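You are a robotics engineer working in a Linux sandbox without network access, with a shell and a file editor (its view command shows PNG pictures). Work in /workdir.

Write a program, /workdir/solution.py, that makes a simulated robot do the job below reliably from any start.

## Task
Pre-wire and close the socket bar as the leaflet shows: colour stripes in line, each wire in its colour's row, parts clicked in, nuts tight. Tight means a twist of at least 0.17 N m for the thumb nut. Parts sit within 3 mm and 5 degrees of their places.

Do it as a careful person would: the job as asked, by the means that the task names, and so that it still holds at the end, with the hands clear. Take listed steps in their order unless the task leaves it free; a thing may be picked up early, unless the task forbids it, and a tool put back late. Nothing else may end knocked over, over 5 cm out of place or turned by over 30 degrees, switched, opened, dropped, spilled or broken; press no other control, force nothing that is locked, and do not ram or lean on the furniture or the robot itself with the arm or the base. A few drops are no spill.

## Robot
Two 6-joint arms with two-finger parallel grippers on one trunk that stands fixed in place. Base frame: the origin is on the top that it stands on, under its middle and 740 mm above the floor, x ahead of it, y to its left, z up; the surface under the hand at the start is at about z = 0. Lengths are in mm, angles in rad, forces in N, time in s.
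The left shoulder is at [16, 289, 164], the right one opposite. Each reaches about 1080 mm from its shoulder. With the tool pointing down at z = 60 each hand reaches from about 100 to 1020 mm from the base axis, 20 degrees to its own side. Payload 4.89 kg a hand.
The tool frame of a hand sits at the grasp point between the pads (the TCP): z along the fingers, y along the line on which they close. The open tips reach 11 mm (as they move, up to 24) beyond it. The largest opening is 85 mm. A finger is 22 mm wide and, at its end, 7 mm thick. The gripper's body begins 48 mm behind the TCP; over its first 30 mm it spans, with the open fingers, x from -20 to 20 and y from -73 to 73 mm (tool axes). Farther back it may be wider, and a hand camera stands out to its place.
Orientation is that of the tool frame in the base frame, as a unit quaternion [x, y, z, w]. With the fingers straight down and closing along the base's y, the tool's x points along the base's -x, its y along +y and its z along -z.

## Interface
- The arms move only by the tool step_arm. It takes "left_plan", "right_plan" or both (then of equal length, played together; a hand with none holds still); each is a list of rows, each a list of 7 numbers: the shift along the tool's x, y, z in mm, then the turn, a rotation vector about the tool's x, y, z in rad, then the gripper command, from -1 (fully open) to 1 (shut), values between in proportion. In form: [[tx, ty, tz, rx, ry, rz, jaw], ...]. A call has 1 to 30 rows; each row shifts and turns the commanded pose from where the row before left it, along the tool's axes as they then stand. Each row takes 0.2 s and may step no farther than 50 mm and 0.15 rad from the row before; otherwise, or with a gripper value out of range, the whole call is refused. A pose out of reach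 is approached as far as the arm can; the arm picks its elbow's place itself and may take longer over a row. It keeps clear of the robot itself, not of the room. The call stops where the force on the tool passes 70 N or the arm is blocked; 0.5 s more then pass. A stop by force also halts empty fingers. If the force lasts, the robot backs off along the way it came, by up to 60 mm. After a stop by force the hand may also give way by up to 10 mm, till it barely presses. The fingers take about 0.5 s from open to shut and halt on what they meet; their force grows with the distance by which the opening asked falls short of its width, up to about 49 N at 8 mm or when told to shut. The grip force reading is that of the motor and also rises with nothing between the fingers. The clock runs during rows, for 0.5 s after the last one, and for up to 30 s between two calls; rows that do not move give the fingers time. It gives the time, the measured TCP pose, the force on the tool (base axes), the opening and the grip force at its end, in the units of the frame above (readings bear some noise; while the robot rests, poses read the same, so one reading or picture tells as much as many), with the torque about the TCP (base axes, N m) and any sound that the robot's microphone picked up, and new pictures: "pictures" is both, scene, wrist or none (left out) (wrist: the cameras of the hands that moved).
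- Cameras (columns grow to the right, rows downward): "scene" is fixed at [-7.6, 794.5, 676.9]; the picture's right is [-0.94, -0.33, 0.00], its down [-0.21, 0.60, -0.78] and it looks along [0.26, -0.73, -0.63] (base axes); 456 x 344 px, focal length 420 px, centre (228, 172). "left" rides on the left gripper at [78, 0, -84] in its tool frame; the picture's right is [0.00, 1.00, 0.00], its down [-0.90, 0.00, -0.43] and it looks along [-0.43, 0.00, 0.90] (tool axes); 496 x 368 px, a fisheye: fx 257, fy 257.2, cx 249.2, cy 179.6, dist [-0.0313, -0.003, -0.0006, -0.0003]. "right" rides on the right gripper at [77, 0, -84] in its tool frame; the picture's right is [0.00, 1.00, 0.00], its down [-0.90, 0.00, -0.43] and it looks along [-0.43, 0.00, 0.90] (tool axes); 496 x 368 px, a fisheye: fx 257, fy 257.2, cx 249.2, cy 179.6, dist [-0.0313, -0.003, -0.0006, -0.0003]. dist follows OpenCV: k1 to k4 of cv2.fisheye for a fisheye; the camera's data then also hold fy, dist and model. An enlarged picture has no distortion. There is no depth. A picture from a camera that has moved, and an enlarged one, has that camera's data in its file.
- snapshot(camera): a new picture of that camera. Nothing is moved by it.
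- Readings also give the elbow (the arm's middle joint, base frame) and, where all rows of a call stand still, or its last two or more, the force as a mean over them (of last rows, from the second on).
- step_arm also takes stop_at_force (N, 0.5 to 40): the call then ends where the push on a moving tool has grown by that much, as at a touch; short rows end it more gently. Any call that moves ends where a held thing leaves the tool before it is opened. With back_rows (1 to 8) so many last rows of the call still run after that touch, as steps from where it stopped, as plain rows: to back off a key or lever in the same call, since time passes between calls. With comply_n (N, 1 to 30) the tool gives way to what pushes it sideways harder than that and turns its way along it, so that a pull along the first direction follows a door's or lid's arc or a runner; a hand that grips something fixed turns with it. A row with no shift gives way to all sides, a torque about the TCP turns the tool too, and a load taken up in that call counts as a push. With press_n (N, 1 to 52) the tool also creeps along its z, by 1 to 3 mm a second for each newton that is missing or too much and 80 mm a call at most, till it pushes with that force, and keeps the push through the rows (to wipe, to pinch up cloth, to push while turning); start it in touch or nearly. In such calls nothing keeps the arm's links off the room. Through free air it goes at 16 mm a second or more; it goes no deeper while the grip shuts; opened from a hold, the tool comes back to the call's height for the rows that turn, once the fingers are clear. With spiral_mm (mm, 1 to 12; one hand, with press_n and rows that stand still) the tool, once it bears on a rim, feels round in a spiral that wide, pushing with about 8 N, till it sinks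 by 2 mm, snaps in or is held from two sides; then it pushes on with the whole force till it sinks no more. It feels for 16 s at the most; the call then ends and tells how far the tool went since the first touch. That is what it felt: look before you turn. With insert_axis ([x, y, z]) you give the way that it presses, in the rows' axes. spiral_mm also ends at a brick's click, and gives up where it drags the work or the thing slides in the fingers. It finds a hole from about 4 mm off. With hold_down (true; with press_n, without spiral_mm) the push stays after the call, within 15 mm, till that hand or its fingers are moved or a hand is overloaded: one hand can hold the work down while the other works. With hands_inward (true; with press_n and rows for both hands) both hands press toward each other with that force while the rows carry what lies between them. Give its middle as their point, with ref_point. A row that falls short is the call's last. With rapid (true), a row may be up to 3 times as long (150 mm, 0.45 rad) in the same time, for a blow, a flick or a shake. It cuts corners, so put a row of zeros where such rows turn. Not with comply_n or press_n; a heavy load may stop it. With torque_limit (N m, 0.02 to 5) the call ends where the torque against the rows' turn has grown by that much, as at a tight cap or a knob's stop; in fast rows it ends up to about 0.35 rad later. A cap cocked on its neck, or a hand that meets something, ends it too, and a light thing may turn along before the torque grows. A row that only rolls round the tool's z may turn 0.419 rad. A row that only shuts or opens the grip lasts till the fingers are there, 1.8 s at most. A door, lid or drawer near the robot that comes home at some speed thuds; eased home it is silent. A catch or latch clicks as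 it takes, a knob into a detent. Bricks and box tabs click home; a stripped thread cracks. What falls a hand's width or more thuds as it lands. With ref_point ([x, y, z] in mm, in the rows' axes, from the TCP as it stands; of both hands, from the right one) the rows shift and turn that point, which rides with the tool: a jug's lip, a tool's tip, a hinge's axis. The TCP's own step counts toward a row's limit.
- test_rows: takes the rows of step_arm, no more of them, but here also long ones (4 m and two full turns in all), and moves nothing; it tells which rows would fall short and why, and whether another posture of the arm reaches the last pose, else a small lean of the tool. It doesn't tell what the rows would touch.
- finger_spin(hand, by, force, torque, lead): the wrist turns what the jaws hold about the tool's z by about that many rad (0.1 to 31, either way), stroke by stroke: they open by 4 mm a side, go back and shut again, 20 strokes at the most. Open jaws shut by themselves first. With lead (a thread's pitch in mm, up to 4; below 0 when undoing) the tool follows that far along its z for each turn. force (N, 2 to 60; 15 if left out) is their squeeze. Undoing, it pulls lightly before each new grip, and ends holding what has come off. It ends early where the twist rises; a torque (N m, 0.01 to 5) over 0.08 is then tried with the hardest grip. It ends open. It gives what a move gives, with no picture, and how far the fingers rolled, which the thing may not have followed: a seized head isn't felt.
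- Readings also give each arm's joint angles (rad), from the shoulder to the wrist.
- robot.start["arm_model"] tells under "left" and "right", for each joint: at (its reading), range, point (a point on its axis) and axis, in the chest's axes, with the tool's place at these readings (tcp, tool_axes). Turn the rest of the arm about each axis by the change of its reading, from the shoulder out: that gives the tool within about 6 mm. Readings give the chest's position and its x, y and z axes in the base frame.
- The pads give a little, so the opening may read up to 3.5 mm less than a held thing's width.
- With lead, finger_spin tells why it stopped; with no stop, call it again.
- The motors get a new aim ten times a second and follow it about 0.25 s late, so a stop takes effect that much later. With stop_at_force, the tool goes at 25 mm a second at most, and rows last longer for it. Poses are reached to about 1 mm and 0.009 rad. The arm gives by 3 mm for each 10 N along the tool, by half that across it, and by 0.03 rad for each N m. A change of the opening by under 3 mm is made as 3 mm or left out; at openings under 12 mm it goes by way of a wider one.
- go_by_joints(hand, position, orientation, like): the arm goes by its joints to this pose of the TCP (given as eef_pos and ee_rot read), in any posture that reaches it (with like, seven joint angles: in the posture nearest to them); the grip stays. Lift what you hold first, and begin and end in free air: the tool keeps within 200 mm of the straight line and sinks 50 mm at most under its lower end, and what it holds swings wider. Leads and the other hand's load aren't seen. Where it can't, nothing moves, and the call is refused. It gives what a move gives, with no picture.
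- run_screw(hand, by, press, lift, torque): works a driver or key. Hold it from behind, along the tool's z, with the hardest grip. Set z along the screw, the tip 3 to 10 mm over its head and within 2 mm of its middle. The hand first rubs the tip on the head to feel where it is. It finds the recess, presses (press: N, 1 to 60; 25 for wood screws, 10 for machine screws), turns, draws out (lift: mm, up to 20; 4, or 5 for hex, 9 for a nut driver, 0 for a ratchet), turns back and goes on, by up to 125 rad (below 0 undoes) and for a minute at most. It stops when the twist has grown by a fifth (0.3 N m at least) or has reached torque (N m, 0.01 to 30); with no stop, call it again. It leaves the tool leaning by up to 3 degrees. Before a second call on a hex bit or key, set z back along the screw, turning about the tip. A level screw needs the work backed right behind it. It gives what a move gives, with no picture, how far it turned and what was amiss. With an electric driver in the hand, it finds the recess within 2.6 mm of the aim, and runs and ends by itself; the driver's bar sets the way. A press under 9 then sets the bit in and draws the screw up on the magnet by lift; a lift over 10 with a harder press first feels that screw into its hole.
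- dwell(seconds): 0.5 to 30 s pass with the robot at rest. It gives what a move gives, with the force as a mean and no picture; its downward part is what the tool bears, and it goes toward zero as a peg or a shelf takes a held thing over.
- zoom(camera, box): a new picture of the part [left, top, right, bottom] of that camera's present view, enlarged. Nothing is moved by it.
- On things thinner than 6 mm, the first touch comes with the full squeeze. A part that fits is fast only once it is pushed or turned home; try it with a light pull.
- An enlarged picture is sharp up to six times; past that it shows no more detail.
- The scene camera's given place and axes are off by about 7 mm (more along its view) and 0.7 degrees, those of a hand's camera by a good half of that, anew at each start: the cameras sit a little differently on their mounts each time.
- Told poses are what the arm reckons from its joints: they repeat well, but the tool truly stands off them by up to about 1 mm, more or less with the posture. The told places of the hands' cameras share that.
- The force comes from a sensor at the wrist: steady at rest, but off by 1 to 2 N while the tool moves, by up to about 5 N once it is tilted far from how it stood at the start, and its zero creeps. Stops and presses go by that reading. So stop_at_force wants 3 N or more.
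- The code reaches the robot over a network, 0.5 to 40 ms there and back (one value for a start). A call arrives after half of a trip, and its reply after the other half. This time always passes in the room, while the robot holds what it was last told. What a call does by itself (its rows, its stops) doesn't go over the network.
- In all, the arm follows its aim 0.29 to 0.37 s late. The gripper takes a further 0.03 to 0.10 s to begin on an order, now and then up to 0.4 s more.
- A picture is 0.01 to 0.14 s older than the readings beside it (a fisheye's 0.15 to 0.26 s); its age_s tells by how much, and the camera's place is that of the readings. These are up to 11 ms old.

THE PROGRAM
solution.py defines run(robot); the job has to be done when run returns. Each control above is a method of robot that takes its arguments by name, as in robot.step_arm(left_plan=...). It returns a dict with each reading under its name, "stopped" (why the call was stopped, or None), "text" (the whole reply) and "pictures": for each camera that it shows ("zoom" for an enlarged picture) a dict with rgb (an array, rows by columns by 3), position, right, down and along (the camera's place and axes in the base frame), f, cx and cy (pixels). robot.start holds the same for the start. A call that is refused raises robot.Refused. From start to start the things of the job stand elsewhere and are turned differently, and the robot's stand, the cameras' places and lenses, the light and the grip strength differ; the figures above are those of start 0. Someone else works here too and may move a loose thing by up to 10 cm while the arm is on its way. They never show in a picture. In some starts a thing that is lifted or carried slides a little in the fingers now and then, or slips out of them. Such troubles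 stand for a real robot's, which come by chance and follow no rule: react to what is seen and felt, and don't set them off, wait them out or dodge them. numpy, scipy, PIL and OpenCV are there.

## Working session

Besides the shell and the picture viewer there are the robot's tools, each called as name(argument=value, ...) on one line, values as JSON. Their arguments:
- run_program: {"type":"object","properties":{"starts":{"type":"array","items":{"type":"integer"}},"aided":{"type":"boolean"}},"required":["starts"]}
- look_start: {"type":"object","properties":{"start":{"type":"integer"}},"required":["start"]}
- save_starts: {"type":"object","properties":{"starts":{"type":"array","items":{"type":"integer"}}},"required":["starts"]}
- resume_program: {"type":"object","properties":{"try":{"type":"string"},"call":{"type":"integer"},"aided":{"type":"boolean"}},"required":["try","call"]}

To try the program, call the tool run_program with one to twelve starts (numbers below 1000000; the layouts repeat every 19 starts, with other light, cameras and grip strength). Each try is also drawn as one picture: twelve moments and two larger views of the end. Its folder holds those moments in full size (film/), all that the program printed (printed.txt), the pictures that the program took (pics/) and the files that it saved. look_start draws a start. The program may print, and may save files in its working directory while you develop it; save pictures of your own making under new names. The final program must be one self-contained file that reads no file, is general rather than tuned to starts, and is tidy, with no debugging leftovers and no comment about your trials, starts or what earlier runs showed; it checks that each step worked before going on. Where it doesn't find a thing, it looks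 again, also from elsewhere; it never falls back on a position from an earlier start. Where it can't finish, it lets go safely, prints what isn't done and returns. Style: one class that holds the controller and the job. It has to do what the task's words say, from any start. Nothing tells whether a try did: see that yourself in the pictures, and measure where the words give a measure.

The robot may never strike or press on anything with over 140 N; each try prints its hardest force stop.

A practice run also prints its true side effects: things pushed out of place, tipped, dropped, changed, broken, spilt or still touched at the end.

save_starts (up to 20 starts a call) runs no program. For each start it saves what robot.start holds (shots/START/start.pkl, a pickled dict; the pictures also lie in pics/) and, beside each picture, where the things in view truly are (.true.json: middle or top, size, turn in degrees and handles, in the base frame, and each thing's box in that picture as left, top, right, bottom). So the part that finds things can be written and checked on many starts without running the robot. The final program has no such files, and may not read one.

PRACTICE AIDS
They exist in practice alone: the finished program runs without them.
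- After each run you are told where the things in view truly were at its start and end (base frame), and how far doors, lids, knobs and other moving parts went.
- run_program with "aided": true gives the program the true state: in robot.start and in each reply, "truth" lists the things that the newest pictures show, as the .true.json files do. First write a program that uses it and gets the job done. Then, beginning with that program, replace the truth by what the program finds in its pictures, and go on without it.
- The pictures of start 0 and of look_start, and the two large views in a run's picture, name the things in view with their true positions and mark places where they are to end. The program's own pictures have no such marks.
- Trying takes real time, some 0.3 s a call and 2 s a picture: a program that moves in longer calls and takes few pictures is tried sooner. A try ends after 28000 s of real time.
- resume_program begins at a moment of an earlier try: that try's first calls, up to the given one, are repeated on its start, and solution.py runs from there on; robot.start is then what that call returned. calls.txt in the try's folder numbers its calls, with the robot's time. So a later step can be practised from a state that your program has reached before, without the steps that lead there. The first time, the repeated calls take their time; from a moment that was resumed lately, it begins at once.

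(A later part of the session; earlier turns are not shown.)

View /workdir/dev/m1.png

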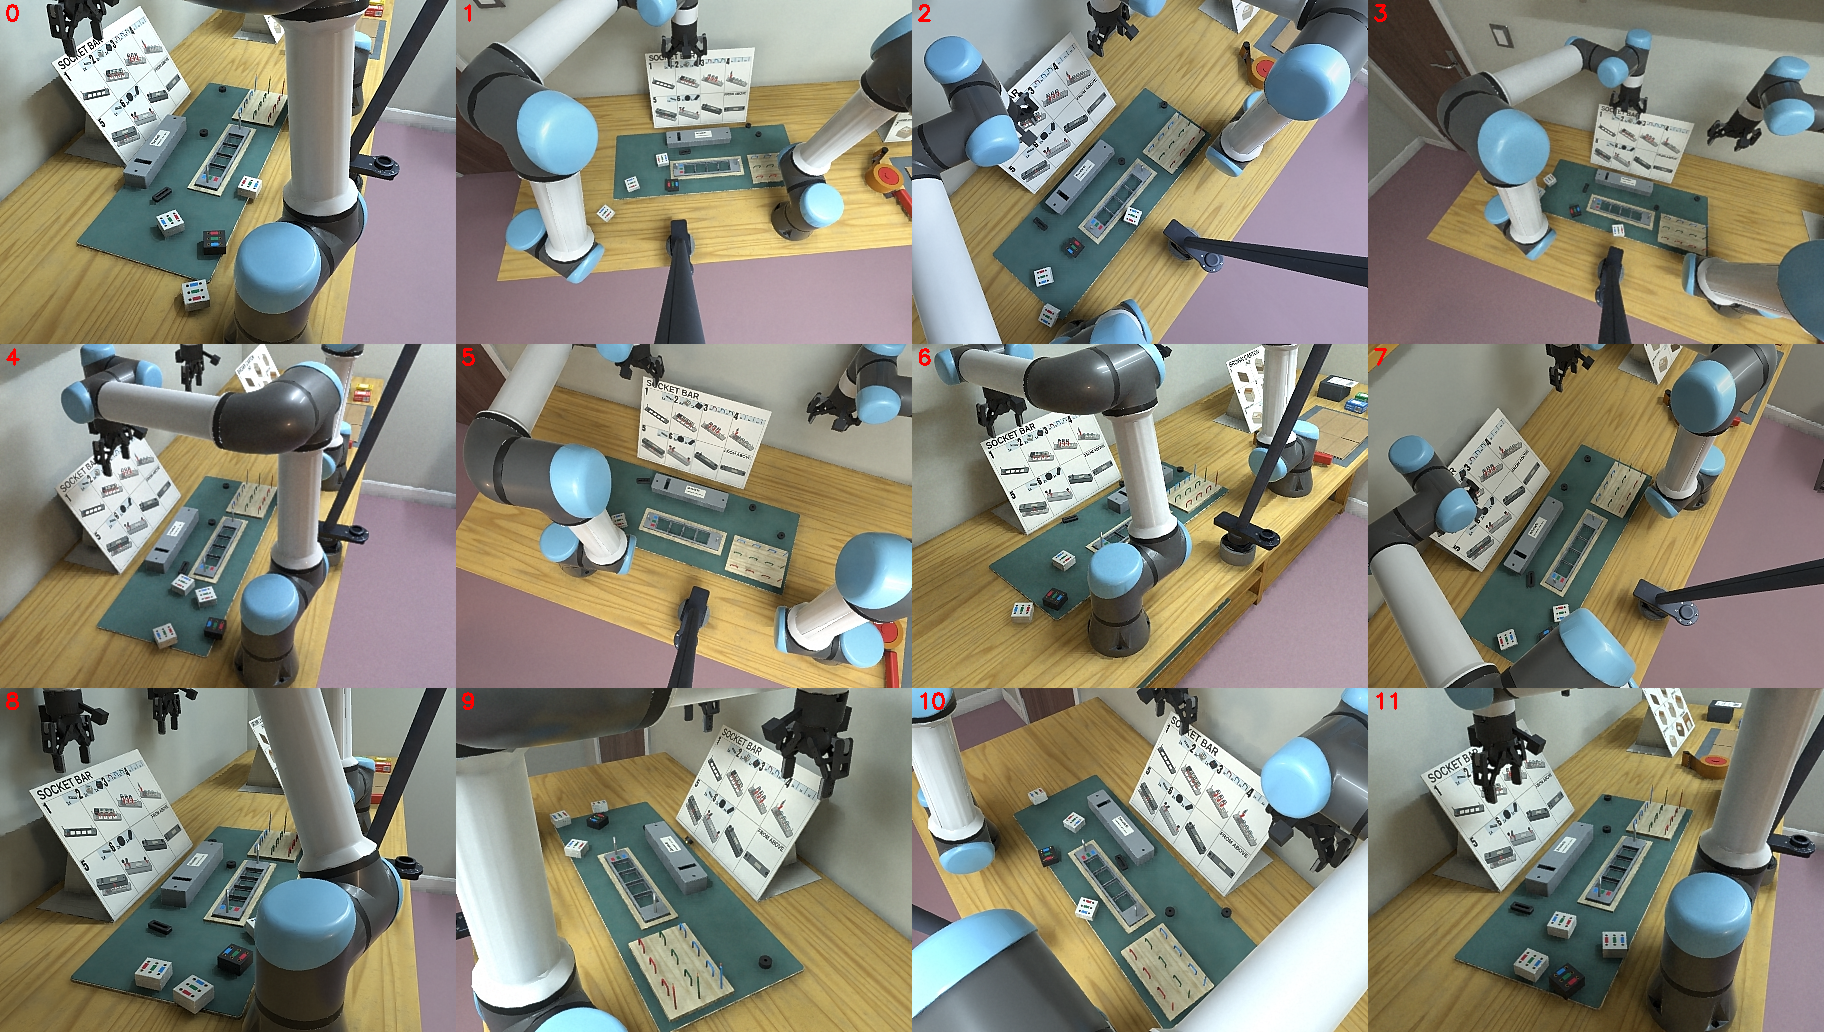

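View /workdir/dev/m2.png

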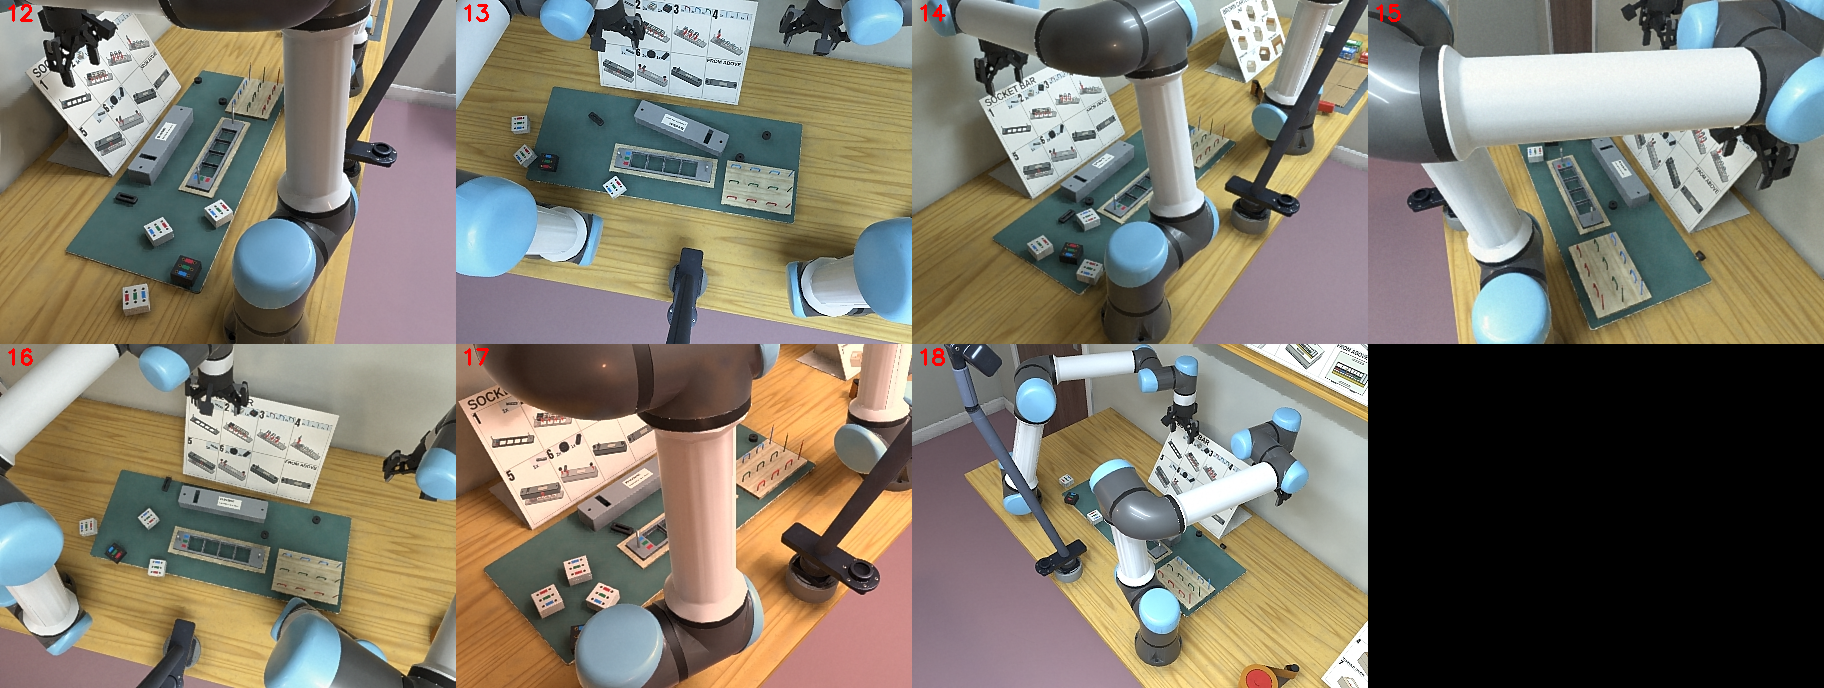

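```bash
cd /workdir; cat > solution.py <<'E'
import numpy as np, cv2
def run(robot):
    for k,b in enumerate([[20,50,200,210],[25,60,115,150],[80,55,180,135],[50,120,140,205],[110,90,200,180]]):
        r=robot.zoom(camera="scene",box=b)
        p=r['pictures']['zoom']
        print({kk:(vv if kk!='rgb' else vv.shape) for kk,vv in p.items()})
        print(r['text'])
E
cat > dev/truth.py <<'E'
import json
for i in range(19):
    T={}
    for c in ['scene','left','right']:
        for t in json.load(open(f'shots/{i}/pics/000_{c}.true.json'))['things']:
            T[(t['name'],tuple(t['centre']))]=t
    print(i)
    for k,t in T.items():
        if 'link' in k[0] and 'green' not in k[0]: continue
        print('   ',t['name'],t['centre'],t['size'],t['yaw'],t['tilt'],{a:b for a,b in t.items() if a not in('name','centre','size','yaw','tilt','box')})
E
python3 dev/truth.py
```

```text
0
    back cover [469.0, 19.0, 28.0] [272.0, 58.0, 41.0] -87.0 0 {'foot_top_z': [8.0, 49.0]}
    switch module [216.0, 264.0, 21.0] [45.0, 45.0, 26.0] 23.0 0 {'foot_top_z': [8.0, 34.0]}
    socket module [199.0, 77.0, 21.0] [45.0, 45.0, 26.0] 88.0 0 {'foot_top_z': [8.0, 34.0]}
    socket module [324.0, 246.0, 21.0] [45.0, 45.0, 26.0] -41.0 0 {'foot_top_z': [8.0, 34.0]}
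    socket module [206.0, 388.0, 13.0] [45.0, 45.0, 26.0] -147.0 0 {'foot_top_z': [0.0, 26.0]}
    green link wire [280.0, -232.0, 24.0] [29.0, 4.0, 31.0] -90.0 0 {'foot_top_z': [8.0, 39.0]}
    green link wire [280.0, -286.0, 24.0] [29.0, 4.0, 31.0] -90.0 0 {'foot_top_z': [8.0, 39.0]}
    green link wire [280.0, -340.0, 24.0] [29.0, 4.0, 31.0] -90.0 0 {'foot_top_z': [8.0, 39.0]}
    red tail wire [233.0, -380.0, 45.0] [4.0, 4.0, 75.0] -90.0 4 {'foot_top_z': [8.0, 83.0]}
    green tail wire [278.0, -380.0, 45.0] [4.0, 4.0, 75.0] -90.0 4 {'foot_top_z': [8.0, 83.0]}
1
    back cover [440.0, -110.0, 28.0] [272.0, 58.0, 41.0] -89.0 0 {'foot_top_z': [8.0, 49.0]}
    switch module [230.0, 13.0, 21.0] [45.0, 45.0, 26.0] -180.0 0 {'foot_top_z': [8.0, 34.0]}
    socket module [248.0, 172.0, 21.0] [45.0, 45.0, 26.0] -72.0 0 {'foot_top_z': [8.0, 34.0]}
    socket module [141.0, 270.0, 13.0] [45.0, 45.0, 26.0] -42.0 0 {'foot_top_z': [0.0, 26.0]}
    socket module [346.0, 49.0, 21.0] [45.0, 45.0, 26.0] -171.0 0 {'foot_top_z': [8.0, 34.0]}
    green link wire [280.0, -332.0, 24.0] [29.0, 4.0, 31.0] -90.0 0 {'foot_top_z': [8.0, 39.0]}
    green link wire [280.0, -386.0, 24.0] [29.0, 4.0, 31.0] -90.0 0 {'foot_top_z': [8.0, 39.0]}
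    green link wire [280.0, -440.0, 24.0] [29.0, 4.0, 31.0] -90.0 0 {'foot_top_z': [8.0, 39.0]}
    red tail wire [233.0, -480.0, 45.0] [4.0, 4.0, 75.0] -90.0 4 {'foot_top_z': [8.0, 83.0]}
    green tail wire [278.0, -480.0, 45.0] [4.0, 4.0, 75.0] -90.0 4 {'foot_top_z': [8.0, 83.0]}
2
    back cover [390.0, 40.0, 28.0] [272.0, 58.0, 41.0] -89.0 0 {'foot_top_z': [8.0, 49.0]}
    switch module [257.0, 221.0, 21.0] [45.0, 45.0, 26.0] 0.0 0 {'foot_top_z': [8.0, 34.0]}
    socket module [179.0, 34.0, 21.0] [45.0, 45.0, 26.0] -161.0 0 {'foot_top_z': [8.0, 34.0]}
    socket module [184.0, 409.0, 19.0] [45.0, 45.0, 26.0] 13.0 16 {'foot_top_z': [-1.0, 39.0]}
    socket module [270.0, 342.0, 21.0] [45.0, 45.0, 26.0] 55.0 0 {'foot_top_z': [8.0, 34.0]}
    green link wire [231.0, -182.0, 24.0] [29.0, 4.0, 31.0] -90.0 2 {'foot_top_z': [8.0, 40.0]}
    green link wire [231.0, -236.0, 24.0] [29.0, 4.0, 31.0] -90.0 2 {'foot_top_z': [8.0, 40.0]}
    green link wire [231.0, -290.0, 24.0] [29.0, 4.0, 31.0] -90.0 2 {'foot_top_z': [8.0, 40.0]}
    red tail wire [183.0, -330.0, 45.0] [4.0, 4.0, 75.0] -90.0 4 {'foot_top_z': [8.0, 83.0]}
    green tail wire [228.0, -331.0, 45.0] [4.0, 4.0, 75.0] -90.0 3 {'foot_top_z': [8.0, 83.0]}
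3
    back cover [390.0, 40.0, 28.0] [272.0, 58.0, 41.0] -89.0 0 {'foot_top_z': [8.0, 49.0]}
    switch module [186.0, 212.0, 21.0] [45.0, 45.0, 26.0] -144.0 0 {'foot_top_z': [8.0, 34.0]}
    socket module [158.0, 9.0, 21.0] [45.0, 45.0, 26.0] 21.0 0 {'foot_top_z': [8.0, 34.0]}
    socket module [298.0, 387.0, 21.0] [45.0, 45.0, 26.0] 61.0 0 {'foot_top_z': [8.0, 34.0]}
    socket module [223.0, 414.0, 18.0] [45.0, 45.0, 26.0] 168.0 14 {'foot_top_z': [-1.0, 37.0]}
    green link wire [230.0, -182.0, 24.0] [29.0, 4.0, 31.0] -90.0 0 {'foot_top_z': [8.0, 39.0]}
    green link wire [230.0, -236.0, 24.0] [29.0, 4.0, 31.0] -90.0 0 {'foot_top_z': [8.0, 39.0]}
    green link wire [230.0, -290.0, 24.0] [29.0, 4.0, 31.0] -90.0 0 {'foot_top_z': [8.0, 39.0]}
    red tail wire [183.0, -330.0, 45.0] [4.0, 4.0, 75.0] -90.0 4 {'foot_top_z': [8.0, 83.0]}
    green tail wire [228.0, -330.0, 45.0] [4.0, 4.0, 75.0] -90.0 4 {'foot_top_z': [8.0, 83.0]}
4
    back cover [440.0, 90.0, 28.0] [272.0, 58.0, 41.0] -89.0 0 {'foot_top_z': [8.0, 49.0]}
    switch module [201.0, 374.0, 21.0] [45.0, 45.0, 26.0] -86.0 0 {'foot_top_z': [8.0, 34.0]}
    socket module [261.0, 284.0, 21.0] [45.0, 45.0, 26.0] -143.0 0 {'foot_top_z': [8.0, 34.0]}
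    socket module [308.0, 434.0, 21.0] [45.0, 45.0, 26.0] -45.0 0 {'foot_top_z': [8.0, 34.0]}
    socket module [336.0, 261.0, 21.0] [45.0, 45.0, 26.0] 167.0 0 {'foot_top_z': [8.0, 34.0]}
    green link wire [280.0, -132.0, 24.0] [29.0, 4.0, 31.0] -90.0 0 {'foot_top_z': [8.0, 39.0]}
    green link wire [280.0, -186.0, 24.0] [29.0, 4.0, 31.0] -90.0 0 {'foot_top_z': [8.0, 39.0]}
    green link wire [280.0, -240.0, 24.0] [29.0, 4.0, 31.0] -90.0 0 {'foot_top_z': [8.0, 39.0]}
    red tail wire [233.0, -280.0, 45.0] [4.0, 4.0, 75.0] -90.0 4 {'foot_top_z': [8.0, 83.0]}
    green tail wire [278.0, -280.0, 45.0] [4.0, 4.0, 75.0] -90.0 4 {'foot_top_z': [8.0, 83.0]}
5
    back cover [390.0, 140.0, 28.0] [272.0, 58.0, 41.0] -89.0 0 {'foot_top_z': [8.0, 49.0]}
    switch module [200.0, 440.0, 21.0] [45.0, 45.0, 26.0] -88.0 0 {'foot_top_z': [8.0, 34.0]}
    socket module [211.0, 340.0, 21.0] [45.0, 45.0, 26.0] -57.0 0 {'foot_top_z': [8.0, 34.0]}
    socket module [221.0, 516.0, 18.0] [45.0, 45.0, 26.0] 60.0 11 {'foot_top_z': [-1.0, 37.0]}
    socket module [304.0, 456.0, 21.0] [45.0, 45.0, 26.0] 62.0 0 {'foot_top_z': [8.0, 34.0]}
    blue tail wire [273.0, -230.0, 45.0] [4.0, 4.0, 75.0] -90.0 4 {'foot_top_z': [8.0, 83.0]}
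    cable bush [386.0, 318.0, 15.0] [19.0, 50.0, 13.0] 19.0 0 {'foot_top_z': [8.0, 21.0]}
    thumb nut [411.0, -89.0, 16.0] [25.0, 25.0, 15.0] 65.0 0 {'foot_top_z': [8.0, 23.0]}
    thumb nut [341.0, -209.0, 16.0] [25.0, 25.0, 15.0] -85.0 0 {'foot_top_z': [8.0, 23.0]}
    socket bar leaflet [572.0, 168.0, 133.0] [420.0, 193.0, 265.0] -90.0 0 {'foot_top_z': [0.0, 265.0]}
6
    back cover [409.0, -50.0, 28.0] [272.0, 58.0, 41.0] -89.0 0 {'foot_top_z': [8.0, 49.0]}
    switch module [241.0, 464.0, 21.0] [45.0, 45.0, 26.0] 105.0 0 {'foot_top_z': [8.0, 34.0]}
    socket module [273.0, 542.0, 13.0] [45.0, 45.0, 26.0] -48.0 0 {'foot_top_z': [0.0, 26.0]}
    socket module [335.0, 355.0, 21.0] [45.0, 45.0, 26.0] -86.0 0 {'foot_top_z': [8.0, 34.0]}
    green link wire [280.0, -82.0, 24.0] [29.0, 4.0, 31.0] -90.0 0 {'foot_top_z': [8.0, 39.0]}
    green link wire [280.0, -136.0, 24.0] [29.0, 4.0, 31.0] -90.0 0 {'foot_top_z': [8.0, 39.0]}
    green link wire [280.0, -190.0, 24.0] [29.0, 4.0, 31.0] -90.0 0 {'foot_top_z': [8.0, 39.0]}
    red tail wire [233.0, -230.0, 45.0] [4.0, 4.0, 75.0] -90.0 4 {'foot_top_z': [8.0, 83.0]}
    green tail wire [278.0, -230.0, 45.0] [4.0, 4.0, 75.0] -90.0 4 {'foot_top_z': [8.0, 83.0]}
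    blue tail wire [323.0, -230.0, 45.0] [4.0, 4.0, 75.0] -90.0 4 {'foot_top_z': [8.0, 83.0]}
7
    back cover [440.0, -10.0, 28.0] [272.0, 58.0, 41.0] -89.0 0 {'foot_top_z': [8.0, 49.0]}
    switch module [231.0, 238.0, 21.0] [45.0, 45.0, 26.0] -121.0 0 {'foot_top_z': [8.0, 34.0]}
    socket module [234.0, 163.0, 21.0] [45.0, 45.0, 26.0] 39.0 0 {'foot_top_z': [8.0, 34.0]}
    socket module [167.0, 372.0, 13.0] [45.0, 45.0, 26.0] -167.0 0 {'foot_top_z': [0.0, 26.0]}
    socket module [334.0, 303.0, 21.0] [45.0, 45.0, 26.0] 141.0 0 {'foot_top_z': [8.0, 34.0]}
    green link wire [280.0, -232.0, 24.0] [29.0, 4.0, 31.0] -90.0 0 {'foot_top_z': [8.0, 39.0]}
    green link wire [280.0, -286.0, 24.0] [29.0, 4.0, 31.0] -90.0 0 {'foot_top_z': [8.0, 39.0]}
    green link wire [280.0, -340.0, 24.0] [29.0, 4.0, 31.0] -90.0 0 {'foot_top_z': [8.0, 39.0]}
    red tail wire [233.0, -380.0, 45.0] [4.0, 4.0, 75.0] -90.0 4 {'foot_top_z': [8.0, 83.0]}
    green tail wire [278.0, -380.0, 45.0] [4.0, 4.0, 75.0] -90.0 4 {'foot_top_z': [8.0, 83.0]}
8
    back cover [377.0, -3.0, 28.0] [272.0, 58.0, 41.0] -88.0 0 {'foot_top_z': [8.0, 49.0]}
    switch module [188.0, 287.0, 21.0] [45.0, 45.0, 26.0] -105.0 0 {'foot_top_z': [8.0, 34.0]}
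    socket module [169.0, 180.0, 21.0] [45.0, 45.0, 26.0] -136.0 0 {'foot_top_z': [8.0, 34.0]}
    socket module [304.0, 363.0, 21.0] [45.0, 45.0, 26.0] 90.0 0 {'foot_top_z': [8.0, 34.0]}
    socket module [224.0, 388.0, 21.0] [45.0, 45.0, 26.0] 160.0 0 {'foot_top_z': [8.0, 34.0]}
    blue tail wire [273.0, -330.0, 45.0] [4.0, 4.0, 75.0] -90.0 4 {'foot_top_z': [8.0, 83.0]}
    cable bush [360.0, 225.0, 15.0] [19.0, 50.0, 13.0] 75.0 0 {'foot_top_z': [8.0, 21.0]}
    thumb nut [313.0, -84.0, 16.0] [25.0, 25.0, 15.0] -118.0 0 {'foot_top_z': [8.0, 23.0]}
    thumb nut [408.0, -208.0, 16.0] [25.0, 25.0, 15.0] -140.0 0 {'foot_top_z': [8.0, 23.0]}
    socket bar leaflet [561.0, 7.0, 133.0] [420.0, 193.0, 265.0] -90.0 0 {'foot_top_z': [0.0, 265.0]}
    socket bar board [295.0, 20.0, 9.0] [760.0, 300.0, 18.0] -90.0 0 {'foot_top_z': [0.0, 18.0]}
9
    back cover [425.0, 113.0, 28.0] [272.0, 58.0, 41.0] 86.0 0 {'foot_top_z': [8.0, 49.0]}
    switch module [309.0, 372.0, 21.0] [45.0, 45.0, 26.0] 124.0 0 {'foot_top_z': [8.0, 34.0]}
    socket module [217.0, 262.0, 21.0] [45.0, 45.0, 26.0] 48.0 0 {'foot_top_z': [8.0, 34.0]}
    socket module [343.0, 461.0, 19.0] [45.0, 45.0, 26.0] -99.0 16 {'foot_top_z': [-1.0, 38.0]}
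    socket module [217.0, 434.0, 21.0] [45.0, 45.0, 26.0] 98.0 0 {'foot_top_z': [8.0, 34.0]}
    green link wire [280.0, -132.0, 24.0] [29.0, 4.0, 31.0] -90.0 0 {'foot_top_z': [8.0, 39.0]}
    green link wire [280.0, -186.0, 24.0] [29.0, 4.0, 31.0] -90.0 0 {'foot_top_z': [8.0, 39.0]}
    green link wire [280.0, -240.0, 24.0] [29.0, 4.0, 31.0] -90.0 0 {'foot_top_z': [8.0, 39.0]}
    red tail wire [233.0, -280.0, 45.0] [4.0, 4.0, 75.0] -90.0 4 {'foot_top_z': [8.0, 83.0]}
    green tail wire [278.0, -280.0, 45.0] [4.0, 4.0, 75.0] -90.0 4 {'foot_top_z': [8.0, 83.0]}
10
    back cover [425.0, 206.0, 28.0] [272.0, 58.0, 41.0] -91.0 0 {'foot_top_z': [8.0, 49.0]}
    switch module [207.0, 235.0, 21.0] [45.0, 45.0, 26.0] -13.0 0 {'foot_top_z': [8.0, 34.0]}
    socket module [210.0, 34.0, 21.0] [45.0, 45.0, 26.0] 128.0 0 {'foot_top_z': [8.0, 34.0]}
    socket module [289.0, 459.0, 19.0] [45.0, 45.0, 26.0] 88.0 18 {'foot_top_z': [-1.0, 39.0]}
    socket module [327.0, 298.0, 21.0] [45.0, 45.0, 26.0] -162.0 0 {'foot_top_z': [8.0, 34.0]}
    green link wire [280.0, -132.0, 24.0] [29.0, 4.0, 31.0] -90.0 0 {'foot_top_z': [8.0, 39.0]}
    green link wire [280.0, -186.0, 24.0] [29.0, 4.0, 31.0] -90.0 0 {'foot_top_z': [8.0, 39.0]}
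    green link wire [280.0, -240.0, 24.0] [29.0, 4.0, 31.0] -90.0 0 {'foot_top_z': [8.0, 39.0]}
    red tail wire [233.0, -280.0, 45.0] [4.0, 4.0, 75.0] -90.0 4 {'foot_top_z': [8.0, 83.0]}
    green tail wire [278.0, -280.0, 45.0] [4.0, 4.0, 75.0] -90.0 4 {'foot_top_z': [8.0, 83.0]}
11
    back cover [440.0, 140.0, 28.0] [272.0, 58.0, 41.0] -89.0 0 {'foot_top_z': [8.0, 49.0]}
    switch module [265.0, 477.0, 21.0] [45.0, 45.0, 26.0] -113.0 0 {'foot_top_z': [8.0, 34.0]}
    socket module [219.0, 365.0, 21.0] [45.0, 45.0, 26.0] 113.0 0 {'foot_top_z': [8.0, 34.0]}
    socket module [340.0, 469.0, 21.0] [45.0, 45.0, 26.0] 85.0 0 {'foot_top_z': [8.0, 34.0]}
    socket module [335.0, 355.0, 21.0] [45.0, 45.0, 26.0] -86.0 0 {'foot_top_z': [8.0, 34.0]}
    green link wire [280.0, -82.0, 24.0] [29.0, 4.0, 31.0] -90.0 0 {'foot_top_z': [8.0, 39.0]}
    green link wire [280.0, -136.0, 24.0] [29.0, 4.0, 31.0] -90.0 0 {'foot_top_z': [8.0, 39.0]}
    green link wire [280.0, -190.0, 24.0] [29.0, 4.0, 31.0] -90.0 0 {'foot_top_z': [8.0, 39.0]}
    red tail wire [233.0, -230.0, 45.0] [4.0, 4.0, 75.0] -90.0 4 {'foot_top_z': [8.0, 83.0]}
    green tail wire [278.0, -230.0, 45.0] [4.0, 4.0, 75.0] -90.0 4 {'foot_top_z': [8.0, 83.0]}
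12
    back cover [440.0, 40.0, 28.0] [272.0, 58.0, 41.0] -89.0 0 {'foot_top_z': [8.0, 49.0]}
    switch module [233.0, 371.0, 21.0] [45.0, 45.0, 26.0] -2.0 0 {'foot_top_z': [8.0, 34.0]}
    socket module [224.0, 215.0, 21.0] [45.0, 45.0, 26.0] -35.0 0 {'foot_top_z': [8.0, 34.0]}
    socket module [298.0, 453.0, 13.0] [45.0, 45.0, 26.0] 121.0 0 {'foot_top_z': [0.0, 26.0]}
    socket module [325.0, 303.0, 21.0] [45.0, 45.0, 26.0] -37.0 0 {'foot_top_z': [8.0, 34.0]}
    green link wire [280.0, -182.0, 24.0] [29.0, 4.0, 31.0] -90.0 0 {'foot_top_z': [8.0, 39.0]}
    green link wire [280.0, -236.0, 24.0] [29.0, 4.0, 31.0] -90.0 0 {'foot_top_z': [8.0, 39.0]}
    green link wire [280.0, -290.0, 24.0] [29.0, 4.0, 31.0] -90.0 0 {'foot_top_z': [8.0, 39.0]}
    red tail wire [233.0, -330.0, 45.0] [4.0, 4.0, 75.0] -90.0 4 {'foot_top_z': [8.0, 83.0]}
    green tail wire [278.0, -330.0, 45.0] [4.0, 4.0, 75.0] -90.0 4 {'foot_top_z': [8.0, 83.0]}
13
    back cover [413.0, 89.0, 28.0] [272.0, 58.0, 41.0] 76.0 0 {'foot_top_z': [8.0, 49.0]}
    switch module [250.0, 440.0, 21.0] [45.0, 45.0, 26.0] -88.0 0 {'foot_top_z': [8.0, 34.0]}
    socket module [210.0, 240.0, 21.0] [45.0, 45.0, 26.0] 49.0 0 {'foot_top_z': [8.0, 34.0]}
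    socket module [259.0, 512.0, 19.0] [45.0, 45.0, 26.0] 52.0 13 {'foot_top_z': [-1.0, 39.0]}
    socket module [352.0, 555.0, 13.0] [45.0, 45.0, 26.0] 106.0 0 {'foot_top_z': [0.0, 26.0]}
    green link wire [280.0, -82.0, 24.0] [29.0, 4.0, 31.0] -90.0 0 {'foot_top_z': [8.0, 39.0]}
    green link wire [280.0, -136.0, 24.0] [29.0, 4.0, 31.0] -90.0 0 {'foot_top_z': [8.0, 39.0]}
    green link wire [280.0, -190.0, 24.0] [29.0, 4.0, 31.0] -90.0 0 {'foot_top_z': [8.0, 39.0]}
    red tail wire [233.0, -230.0, 45.0] [4.0, 4.0, 75.0] -90.0 4 {'foot_top_z': [8.0, 83.0]}
    green tail wire [278.0, -230.0, 45.0] [4.0, 4.0, 75.0] -90.0 4 {'foot_top_z': [8.0, 83.0]}
14
    back cover [440.0, 90.0, 28.0] [272.0, 58.0, 41.0] -89.0 0 {'foot_top_z': [8.0, 49.0]}
    switch module [284.0, 378.0, 21.0] [45.0, 45.0, 26.0] 23.0 0 {'foot_top_z': [8.0, 34.0]}
    socket module [211.0, 395.0, 21.0] [45.0, 45.0, 26.0] 16.0 0 {'foot_top_z': [8.0, 34.0]}
    socket module [357.0, 409.0, 21.0] [45.0, 45.0, 26.0] -13.0 0 {'foot_top_z': [8.0, 34.0]}
    socket module [330.0, 265.0, 21.0] [45.0, 45.0, 26.0] -111.0 0 {'foot_top_z': [8.0, 34.0]}
    green link wire [280.0, -132.0, 24.0] [29.0, 4.0, 31.0] -90.0 0 {'foot_top_z': [8.0, 39.0]}
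    green link wire [280.0, -186.0, 24.0] [29.0, 4.0, 31.0] -90.0 0 {'foot_top_z': [8.0, 39.0]}
    green link wire [280.0, -240.0, 24.0] [29.0, 4.0, 31.0] -90.0 0 {'foot_top_z': [8.0, 39.0]}
    red tail wire [233.0, -280.0, 45.0] [4.0, 4.0, 75.0] -90.0 4 {'foot_top_z': [8.0, 83.0]}
    green tail wire [278.0, -280.0, 45.0] [4.0, 4.0, 75.0] -90.0 4 {'foot_top_z': [8.0, 83.0]}
15
    back cover [440.0, -10.0, 28.0] [272.0, 58.0, 41.0] -89.0 0 {'foot_top_z': [8.0, 49.0]}
    switch module [301.0, 209.0, 21.0] [45.0, 45.0, 26.0] 165.0 0 {'foot_top_z': [8.0, 34.0]}
    socket module [234.0, 154.0, 21.0] [45.0, 45.0, 26.0] 78.0 0 {'foot_top_z': [8.0, 34.0]}
    socket module [221.0, 364.0, 19.0] [45.0, 45.0, 26.0] 137.0 12 {'foot_top_z': [-1.0, 38.0]}
    socket module [322.0, 400.0, 13.0] [45.0, 45.0, 26.0] 131.0 0 {'foot_top_z': [0.0, 26.0]}
    green link wire [280.0, -232.0, 24.0] [29.0, 4.0, 31.0] -90.0 0 {'foot_top_z': [8.0, 39.0]}
    green link wire [280.0, -286.0, 24.0] [29.0, 4.0, 31.0] -90.0 0 {'foot_top_z': [8.0, 39.0]}
    green link wire [280.0, -340.0, 24.0] [29.0, 4.0, 31.0] -90.0 0 {'foot_top_z': [8.0, 39.0]}
    red tail wire [233.0, -380.0, 45.0] [4.0, 4.0, 75.0] -90.0 4 {'foot_top_z': [8.0, 83.0]}
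    green tail wire [278.0, -380.0, 45.0] [4.0, 4.0, 75.0] -90.0 4 {'foot_top_z': [8.0, 83.0]}
16
    back cover [440.0, -10.0, 28.0] [272.0, 58.0, 41.0] -89.0 0 {'foot_top_z': [8.0, 49.0]}
    switch module [216.0, 267.0, 21.0] [45.0, 45.0, 26.0] -24.0 0 {'foot_top_z': [8.0, 34.0]}
    socket module [202.0, 133.0, 21.0] [45.0, 45.0, 26.0] -83.0 0 {'foot_top_z': [8.0, 34.0]}
    socket module [343.0, 203.0, 21.0] [45.0, 45.0, 26.0] -34.0 0 {'foot_top_z': [8.0, 34.0]}
    socket module [276.0, 378.0, 16.0] [45.0, 45.0, 26.0] 22.0 8 {'foot_top_z': [0.0, 32.0]}
    green link wire [280.0, -232.0, 24.0] [29.0, 4.0, 31.0] -90.0 0 {'foot_top_z': [8.0, 39.0]}
    green link wire [280.0, -286.0, 24.0] [29.0, 4.0, 31.0] -90.0 0 {'foot_top_z': [8.0, 39.0]}
    green link wire [280.0, -340.0, 24.0] [29.0, 4.0, 31.0] -90.0 0 {'foot_top_z': [8.0, 39.0]}
    red tail wire [233.0, -380.0, 45.0] [4.0, 4.0, 75.0] -90.0 4 {'foot_top_z': [8.0, 83.0]}
    green tail wire [278.0, -380.0, 45.0] [4.0, 4.0, 75.0] -90.0 4 {'foot_top_z': [8.0, 83.0]}
17
    back cover [440.0, 90.0, 28.0] [272.0, 58.0, 41.0] -89.0 0 {'foot_top_z': [8.0, 49.0]}
    switch module [208.0, 401.0, 21.0] [45.0, 45.0, 26.0] -127.0 0 {'foot_top_z': [8.0, 34.0]}
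    socket module [251.0, 325.0, 21.0] [45.0, 45.0, 26.0] 19.0 0 {'foot_top_z': [8.0, 34.0]}
    socket module [321.0, 402.0, 21.0] [45.0, 45.0, 26.0] 78.0 0 {'foot_top_z': [8.0, 34.0]}
    socket module [340.0, 319.0, 21.0] [45.0, 45.0, 26.0] -113.0 0 {'foot_top_z': [8.0, 34.0]}
    green link wire [280.0, -132.0, 24.0] [29.0, 4.0, 31.0] -90.0 0 {'foot_top_z': [8.0, 39.0]}
    green link wire [280.0, -186.0, 24.0] [29.0, 4.0, 31.0] -90.0 0 {'foot_top_z': [8.0, 39.0]}
    green link wire [280.0, -240.0, 24.0] [29.0, 4.0, 31.0] -90.0 0 {'foot_top_z': [8.0, 39.0]}
    red tail wire [233.0, -280.0, 45.0] [4.0, 4.0, 75.0] -90.0 4 {'foot_top_z': [8.0, 83.0]}
    green tail wire [278.0, -280.0, 45.0] [4.0, 4.0, 75.0] -90.0 4 {'foot_top_z': [8.0, 83.0]}
18
    back cover [376.0, -19.0, 28.0] [272.0, 58.0, 41.0] -90.0 0 {'foot_top_z': [8.0, 49.0]}
    switch module [205.0, 284.0, 21.0] [45.0, 45.0, 26.0] -60.0 0 {'foot_top_z': [8.0, 34.0]}
    socket module [218.0, 139.0, 21.0] [45.0, 45.0, 26.0] 177.0 0 {'foot_top_z': [8.0, 34.0]}
    socket module [335.0, 290.0, 21.0] [45.0, 45.0, 26.0] -89.0 0 {'foot_top_z': [8.0, 34.0]}
    socket module [252.0, 394.0, 13.0] [45.0, 45.0, 26.0] -85.0 0 {'foot_top_z': [0.0, 26.0]}
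    green link wire [280.0, -232.0, 24.0] [29.0, 4.0, 31.0] -90.0 0 {'foot_top_z': [8.0, 39.0]}
    green link wire [280.0, -286.0, 24.0] [29.0, 4.0, 31.0] -90.0 0 {'foot_top_z': [8.0, 39.0]}
    green link wire [280.0, -340.0, 24.0] [29.0, 4.0, 31.0] -90.0 0 {'foot_top_z': [8.0, 39.0]}
    red tail wire [233.0, -380.0, 45.0] [4.0, 4.0, 75.0] -90.0 4 {'foot_top_z': [8.0, 83.0]}
    green tail wire [278.0, -380.0, 45.0] [4.0, 4.0, 75.0] -90.0 4 {'foot_top_z': [8.0, 83.0]}
```

run_program(starts=[8])

```text
start 8: the program ran to its end; ended at 0 s after 5 calls; force stops 0; side effects: none; picture: runs/003_start8/film.png
truly, at the start (base frame, mm): back cover middle [377.0, -3.0, 28.0], turned -88.0 degrees; switch module middle [188.0, 287.0, 21.0], turned -105.0 degrees; socket module middle [169.0, 180.0, 21.0], turned -136.0 degrees; socket module middle [304.0, 363.0, 21.0], turned 90.0 degrees; socket module middle [224.0, 388.0, 21.0], turned 160.0 degrees; blue link wire middle [275.0, -182.0, 24.0], turned -90.0 degrees; blue link wire middle [275.0, -236.0, 24.0], turned -90.0 degrees; blue link wire middle [275.0, -290.0, 24.0], turned -90.0 degrees; blue tail wire middle [273.0, -330.0, 45.0], turned -90.0 degrees; cable bush middle [360.0, 225.0, 15.0], turned 75.0 degrees; thumb nut middle [313.0, -84.0, 16.0], turned -118.0 degrees; thumb nut middle [408.0, -208.0, 16.0], turned -140.0 degrees; socket bar leaflet middle [561.0, 7.0, 133.0], turned -90.0 degrees; socket bar board middle [295.0, 20.0, 9.0], turned -90.0 degrees
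truly, at the end (base frame, mm): back cover middle [377.0, -3.0, 28.0], turned -88.0 degrees; switch module middle [188.0, 287.0, 21.0], turned -105.0 degrees; socket module middle [169.0, 180.0, 21.0], turned -136.0 degrees; socket module middle [304.0, 363.0, 21.0], turned 90.0 degrees; socket module middle [224.0, 388.0, 21.0], turned 160.0 degrees; blue link wire middle [275.0, -182.0, 24.0], turned -90.0 degrees; blue link wire middle [275.0, -236.0, 24.0], turned -90.0 degrees; blue link wire middle [275.0, -290.0, 24.0], turned -90.0 degrees; blue tail wire middle [273.0, -330.0, 45.0], turned -90.0 degrees; cable bush middle [360.0, 225.0, 15.0], turned 75.0 degrees; thumb nut middle [313.0, -84.0, 16.0], turned -118.0 degrees; thumb nut middle [408.0, -208.0, 16.0], turned -140.0 degrees; socket bar leaflet middle [561.0, 7.0, 133.0], turned -90.0 degrees; socket bar board middle [295.0, 20.0, 9.0], turned -90.0 degrees
{'position': array([ -4.1, 891.5, 500.5]), 'right': array([-0.9483, -0.3174,  0.    ]), 'down': array([-0.1355,  0.4049, -0.9043]), 'along': array([ 0.287 , -0.8575, -0.427 ]), 'f': 981.4, 'cx': 481.7, 'cy': 262.3, 'age_s': 0.072, 'rgb': (344, 456, 3)}
2.15 times; it has an f, cx and cy of its own
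{'position': array([ -4.1, 891.5, 500.5]), 'right': array([-0.9483, -0.3174,  0.    ]), 'down': array([-0.1355,  0.4049, -0.9043]), 'along': array([ 0.287 , -0.8575, -0.427 ]), 'f': 1744.8, 'cx': 831.9, 'cy': 428.1, 'age_s': 0.055, 'rgb': (344, 456, 3)}
3.82 times; it has an f, cx and cy of its own
{'position': array([ -4.1, 891.5, 500.5]), 'right': array([-0.9483, -0.3174,  0.    ]), 'down': array([-0.1355,  0.4049, -0.9043]), 'along': array([ 0.287 , -0.8575, -0.427 ]), 'f': 1962.9, 'cx': 649.4, 'cy': 503.1, 'age_s': 0.038, 'rgb': (344, 456, 3)}
4.30 times; it has an f, cx and cy of its own
{'position': array([ -4.1, 891.5, 500.5]), 'right': array([-0.9483, -0.3174,  0.    ]), 'down': array([-0.1355,  0.4049, -0.9043]), 'along': array([ 0.287 , -0.8575, -0.427 ]), 'f': 1847.4, 'cx': 766.3, 'cy': 210.4, 'age_s': 0.088, 'rgb': (344, 456, 3)}
4.05 times; it has an f, cx and cy of its own
{'position': array([ -4.1, 891.5, 500.5]), 'right': array([-0.9483, -0.3174,  0.    ]), 'down': array([-0.1355,  0.4049, -0.9043]), 'along': array([ 0.287 , -0.8575, -0.427 ]), 'f': 1744.8, 'cx': 507.0, 'cy': 313.4, 'age_s': 0.062, 'rgb': (344, 456, 3)}
3.82 times; it has an f, cx and cy of its own
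```

```bash
cd /workdir; ls -R runs/003_start8; cat runs/003_start8/calls.txt; python3 -c "
import cv2,glob,numpy as np
f=sorted(glob.glob('runs/003_start8/pics/*zoom*.png'))
ims=[cv2.imread(x) for x in f]
ims.append(ims[0]*0)
cv2.imwrite('dev/a.png',cv2.resize(np.vstack([np.hstack(ims[:3]),np.hstack(ims[3:6])]),None,fx=1.4,fy=1.4,interpolation=cv2.INTER_CUBIC))"
```

```text
runs/003_start8:
calls.txt
film
film.png
pics
printed.txt
solution.py

runs/003_start8/film:
00_0s.png
01_0s.png
02_0s.png
03_0s.png
04_0s.png
05_0s.png
06_0s.png
07_0s.png
08_0s.png
09_0s.png
10_0s.png
11_0s.png

runs/003_start8/pics:
000_left.json
000_left.png
000_right.json
000_right.png
000_scene.json
000_scene.png
001_zoom.json
001_zoom.png
002_zoom.json
002_zoom.png
003_zoom.json
003_zoom.png
004_zoom.json
004_zoom.png
005_zoom.json
005_zoom.png
1 0.0 s zoom
2 0.1 s zoom
3 0.1 s zoom
4 0.2 s zoom
5 0.2 s zoom
```

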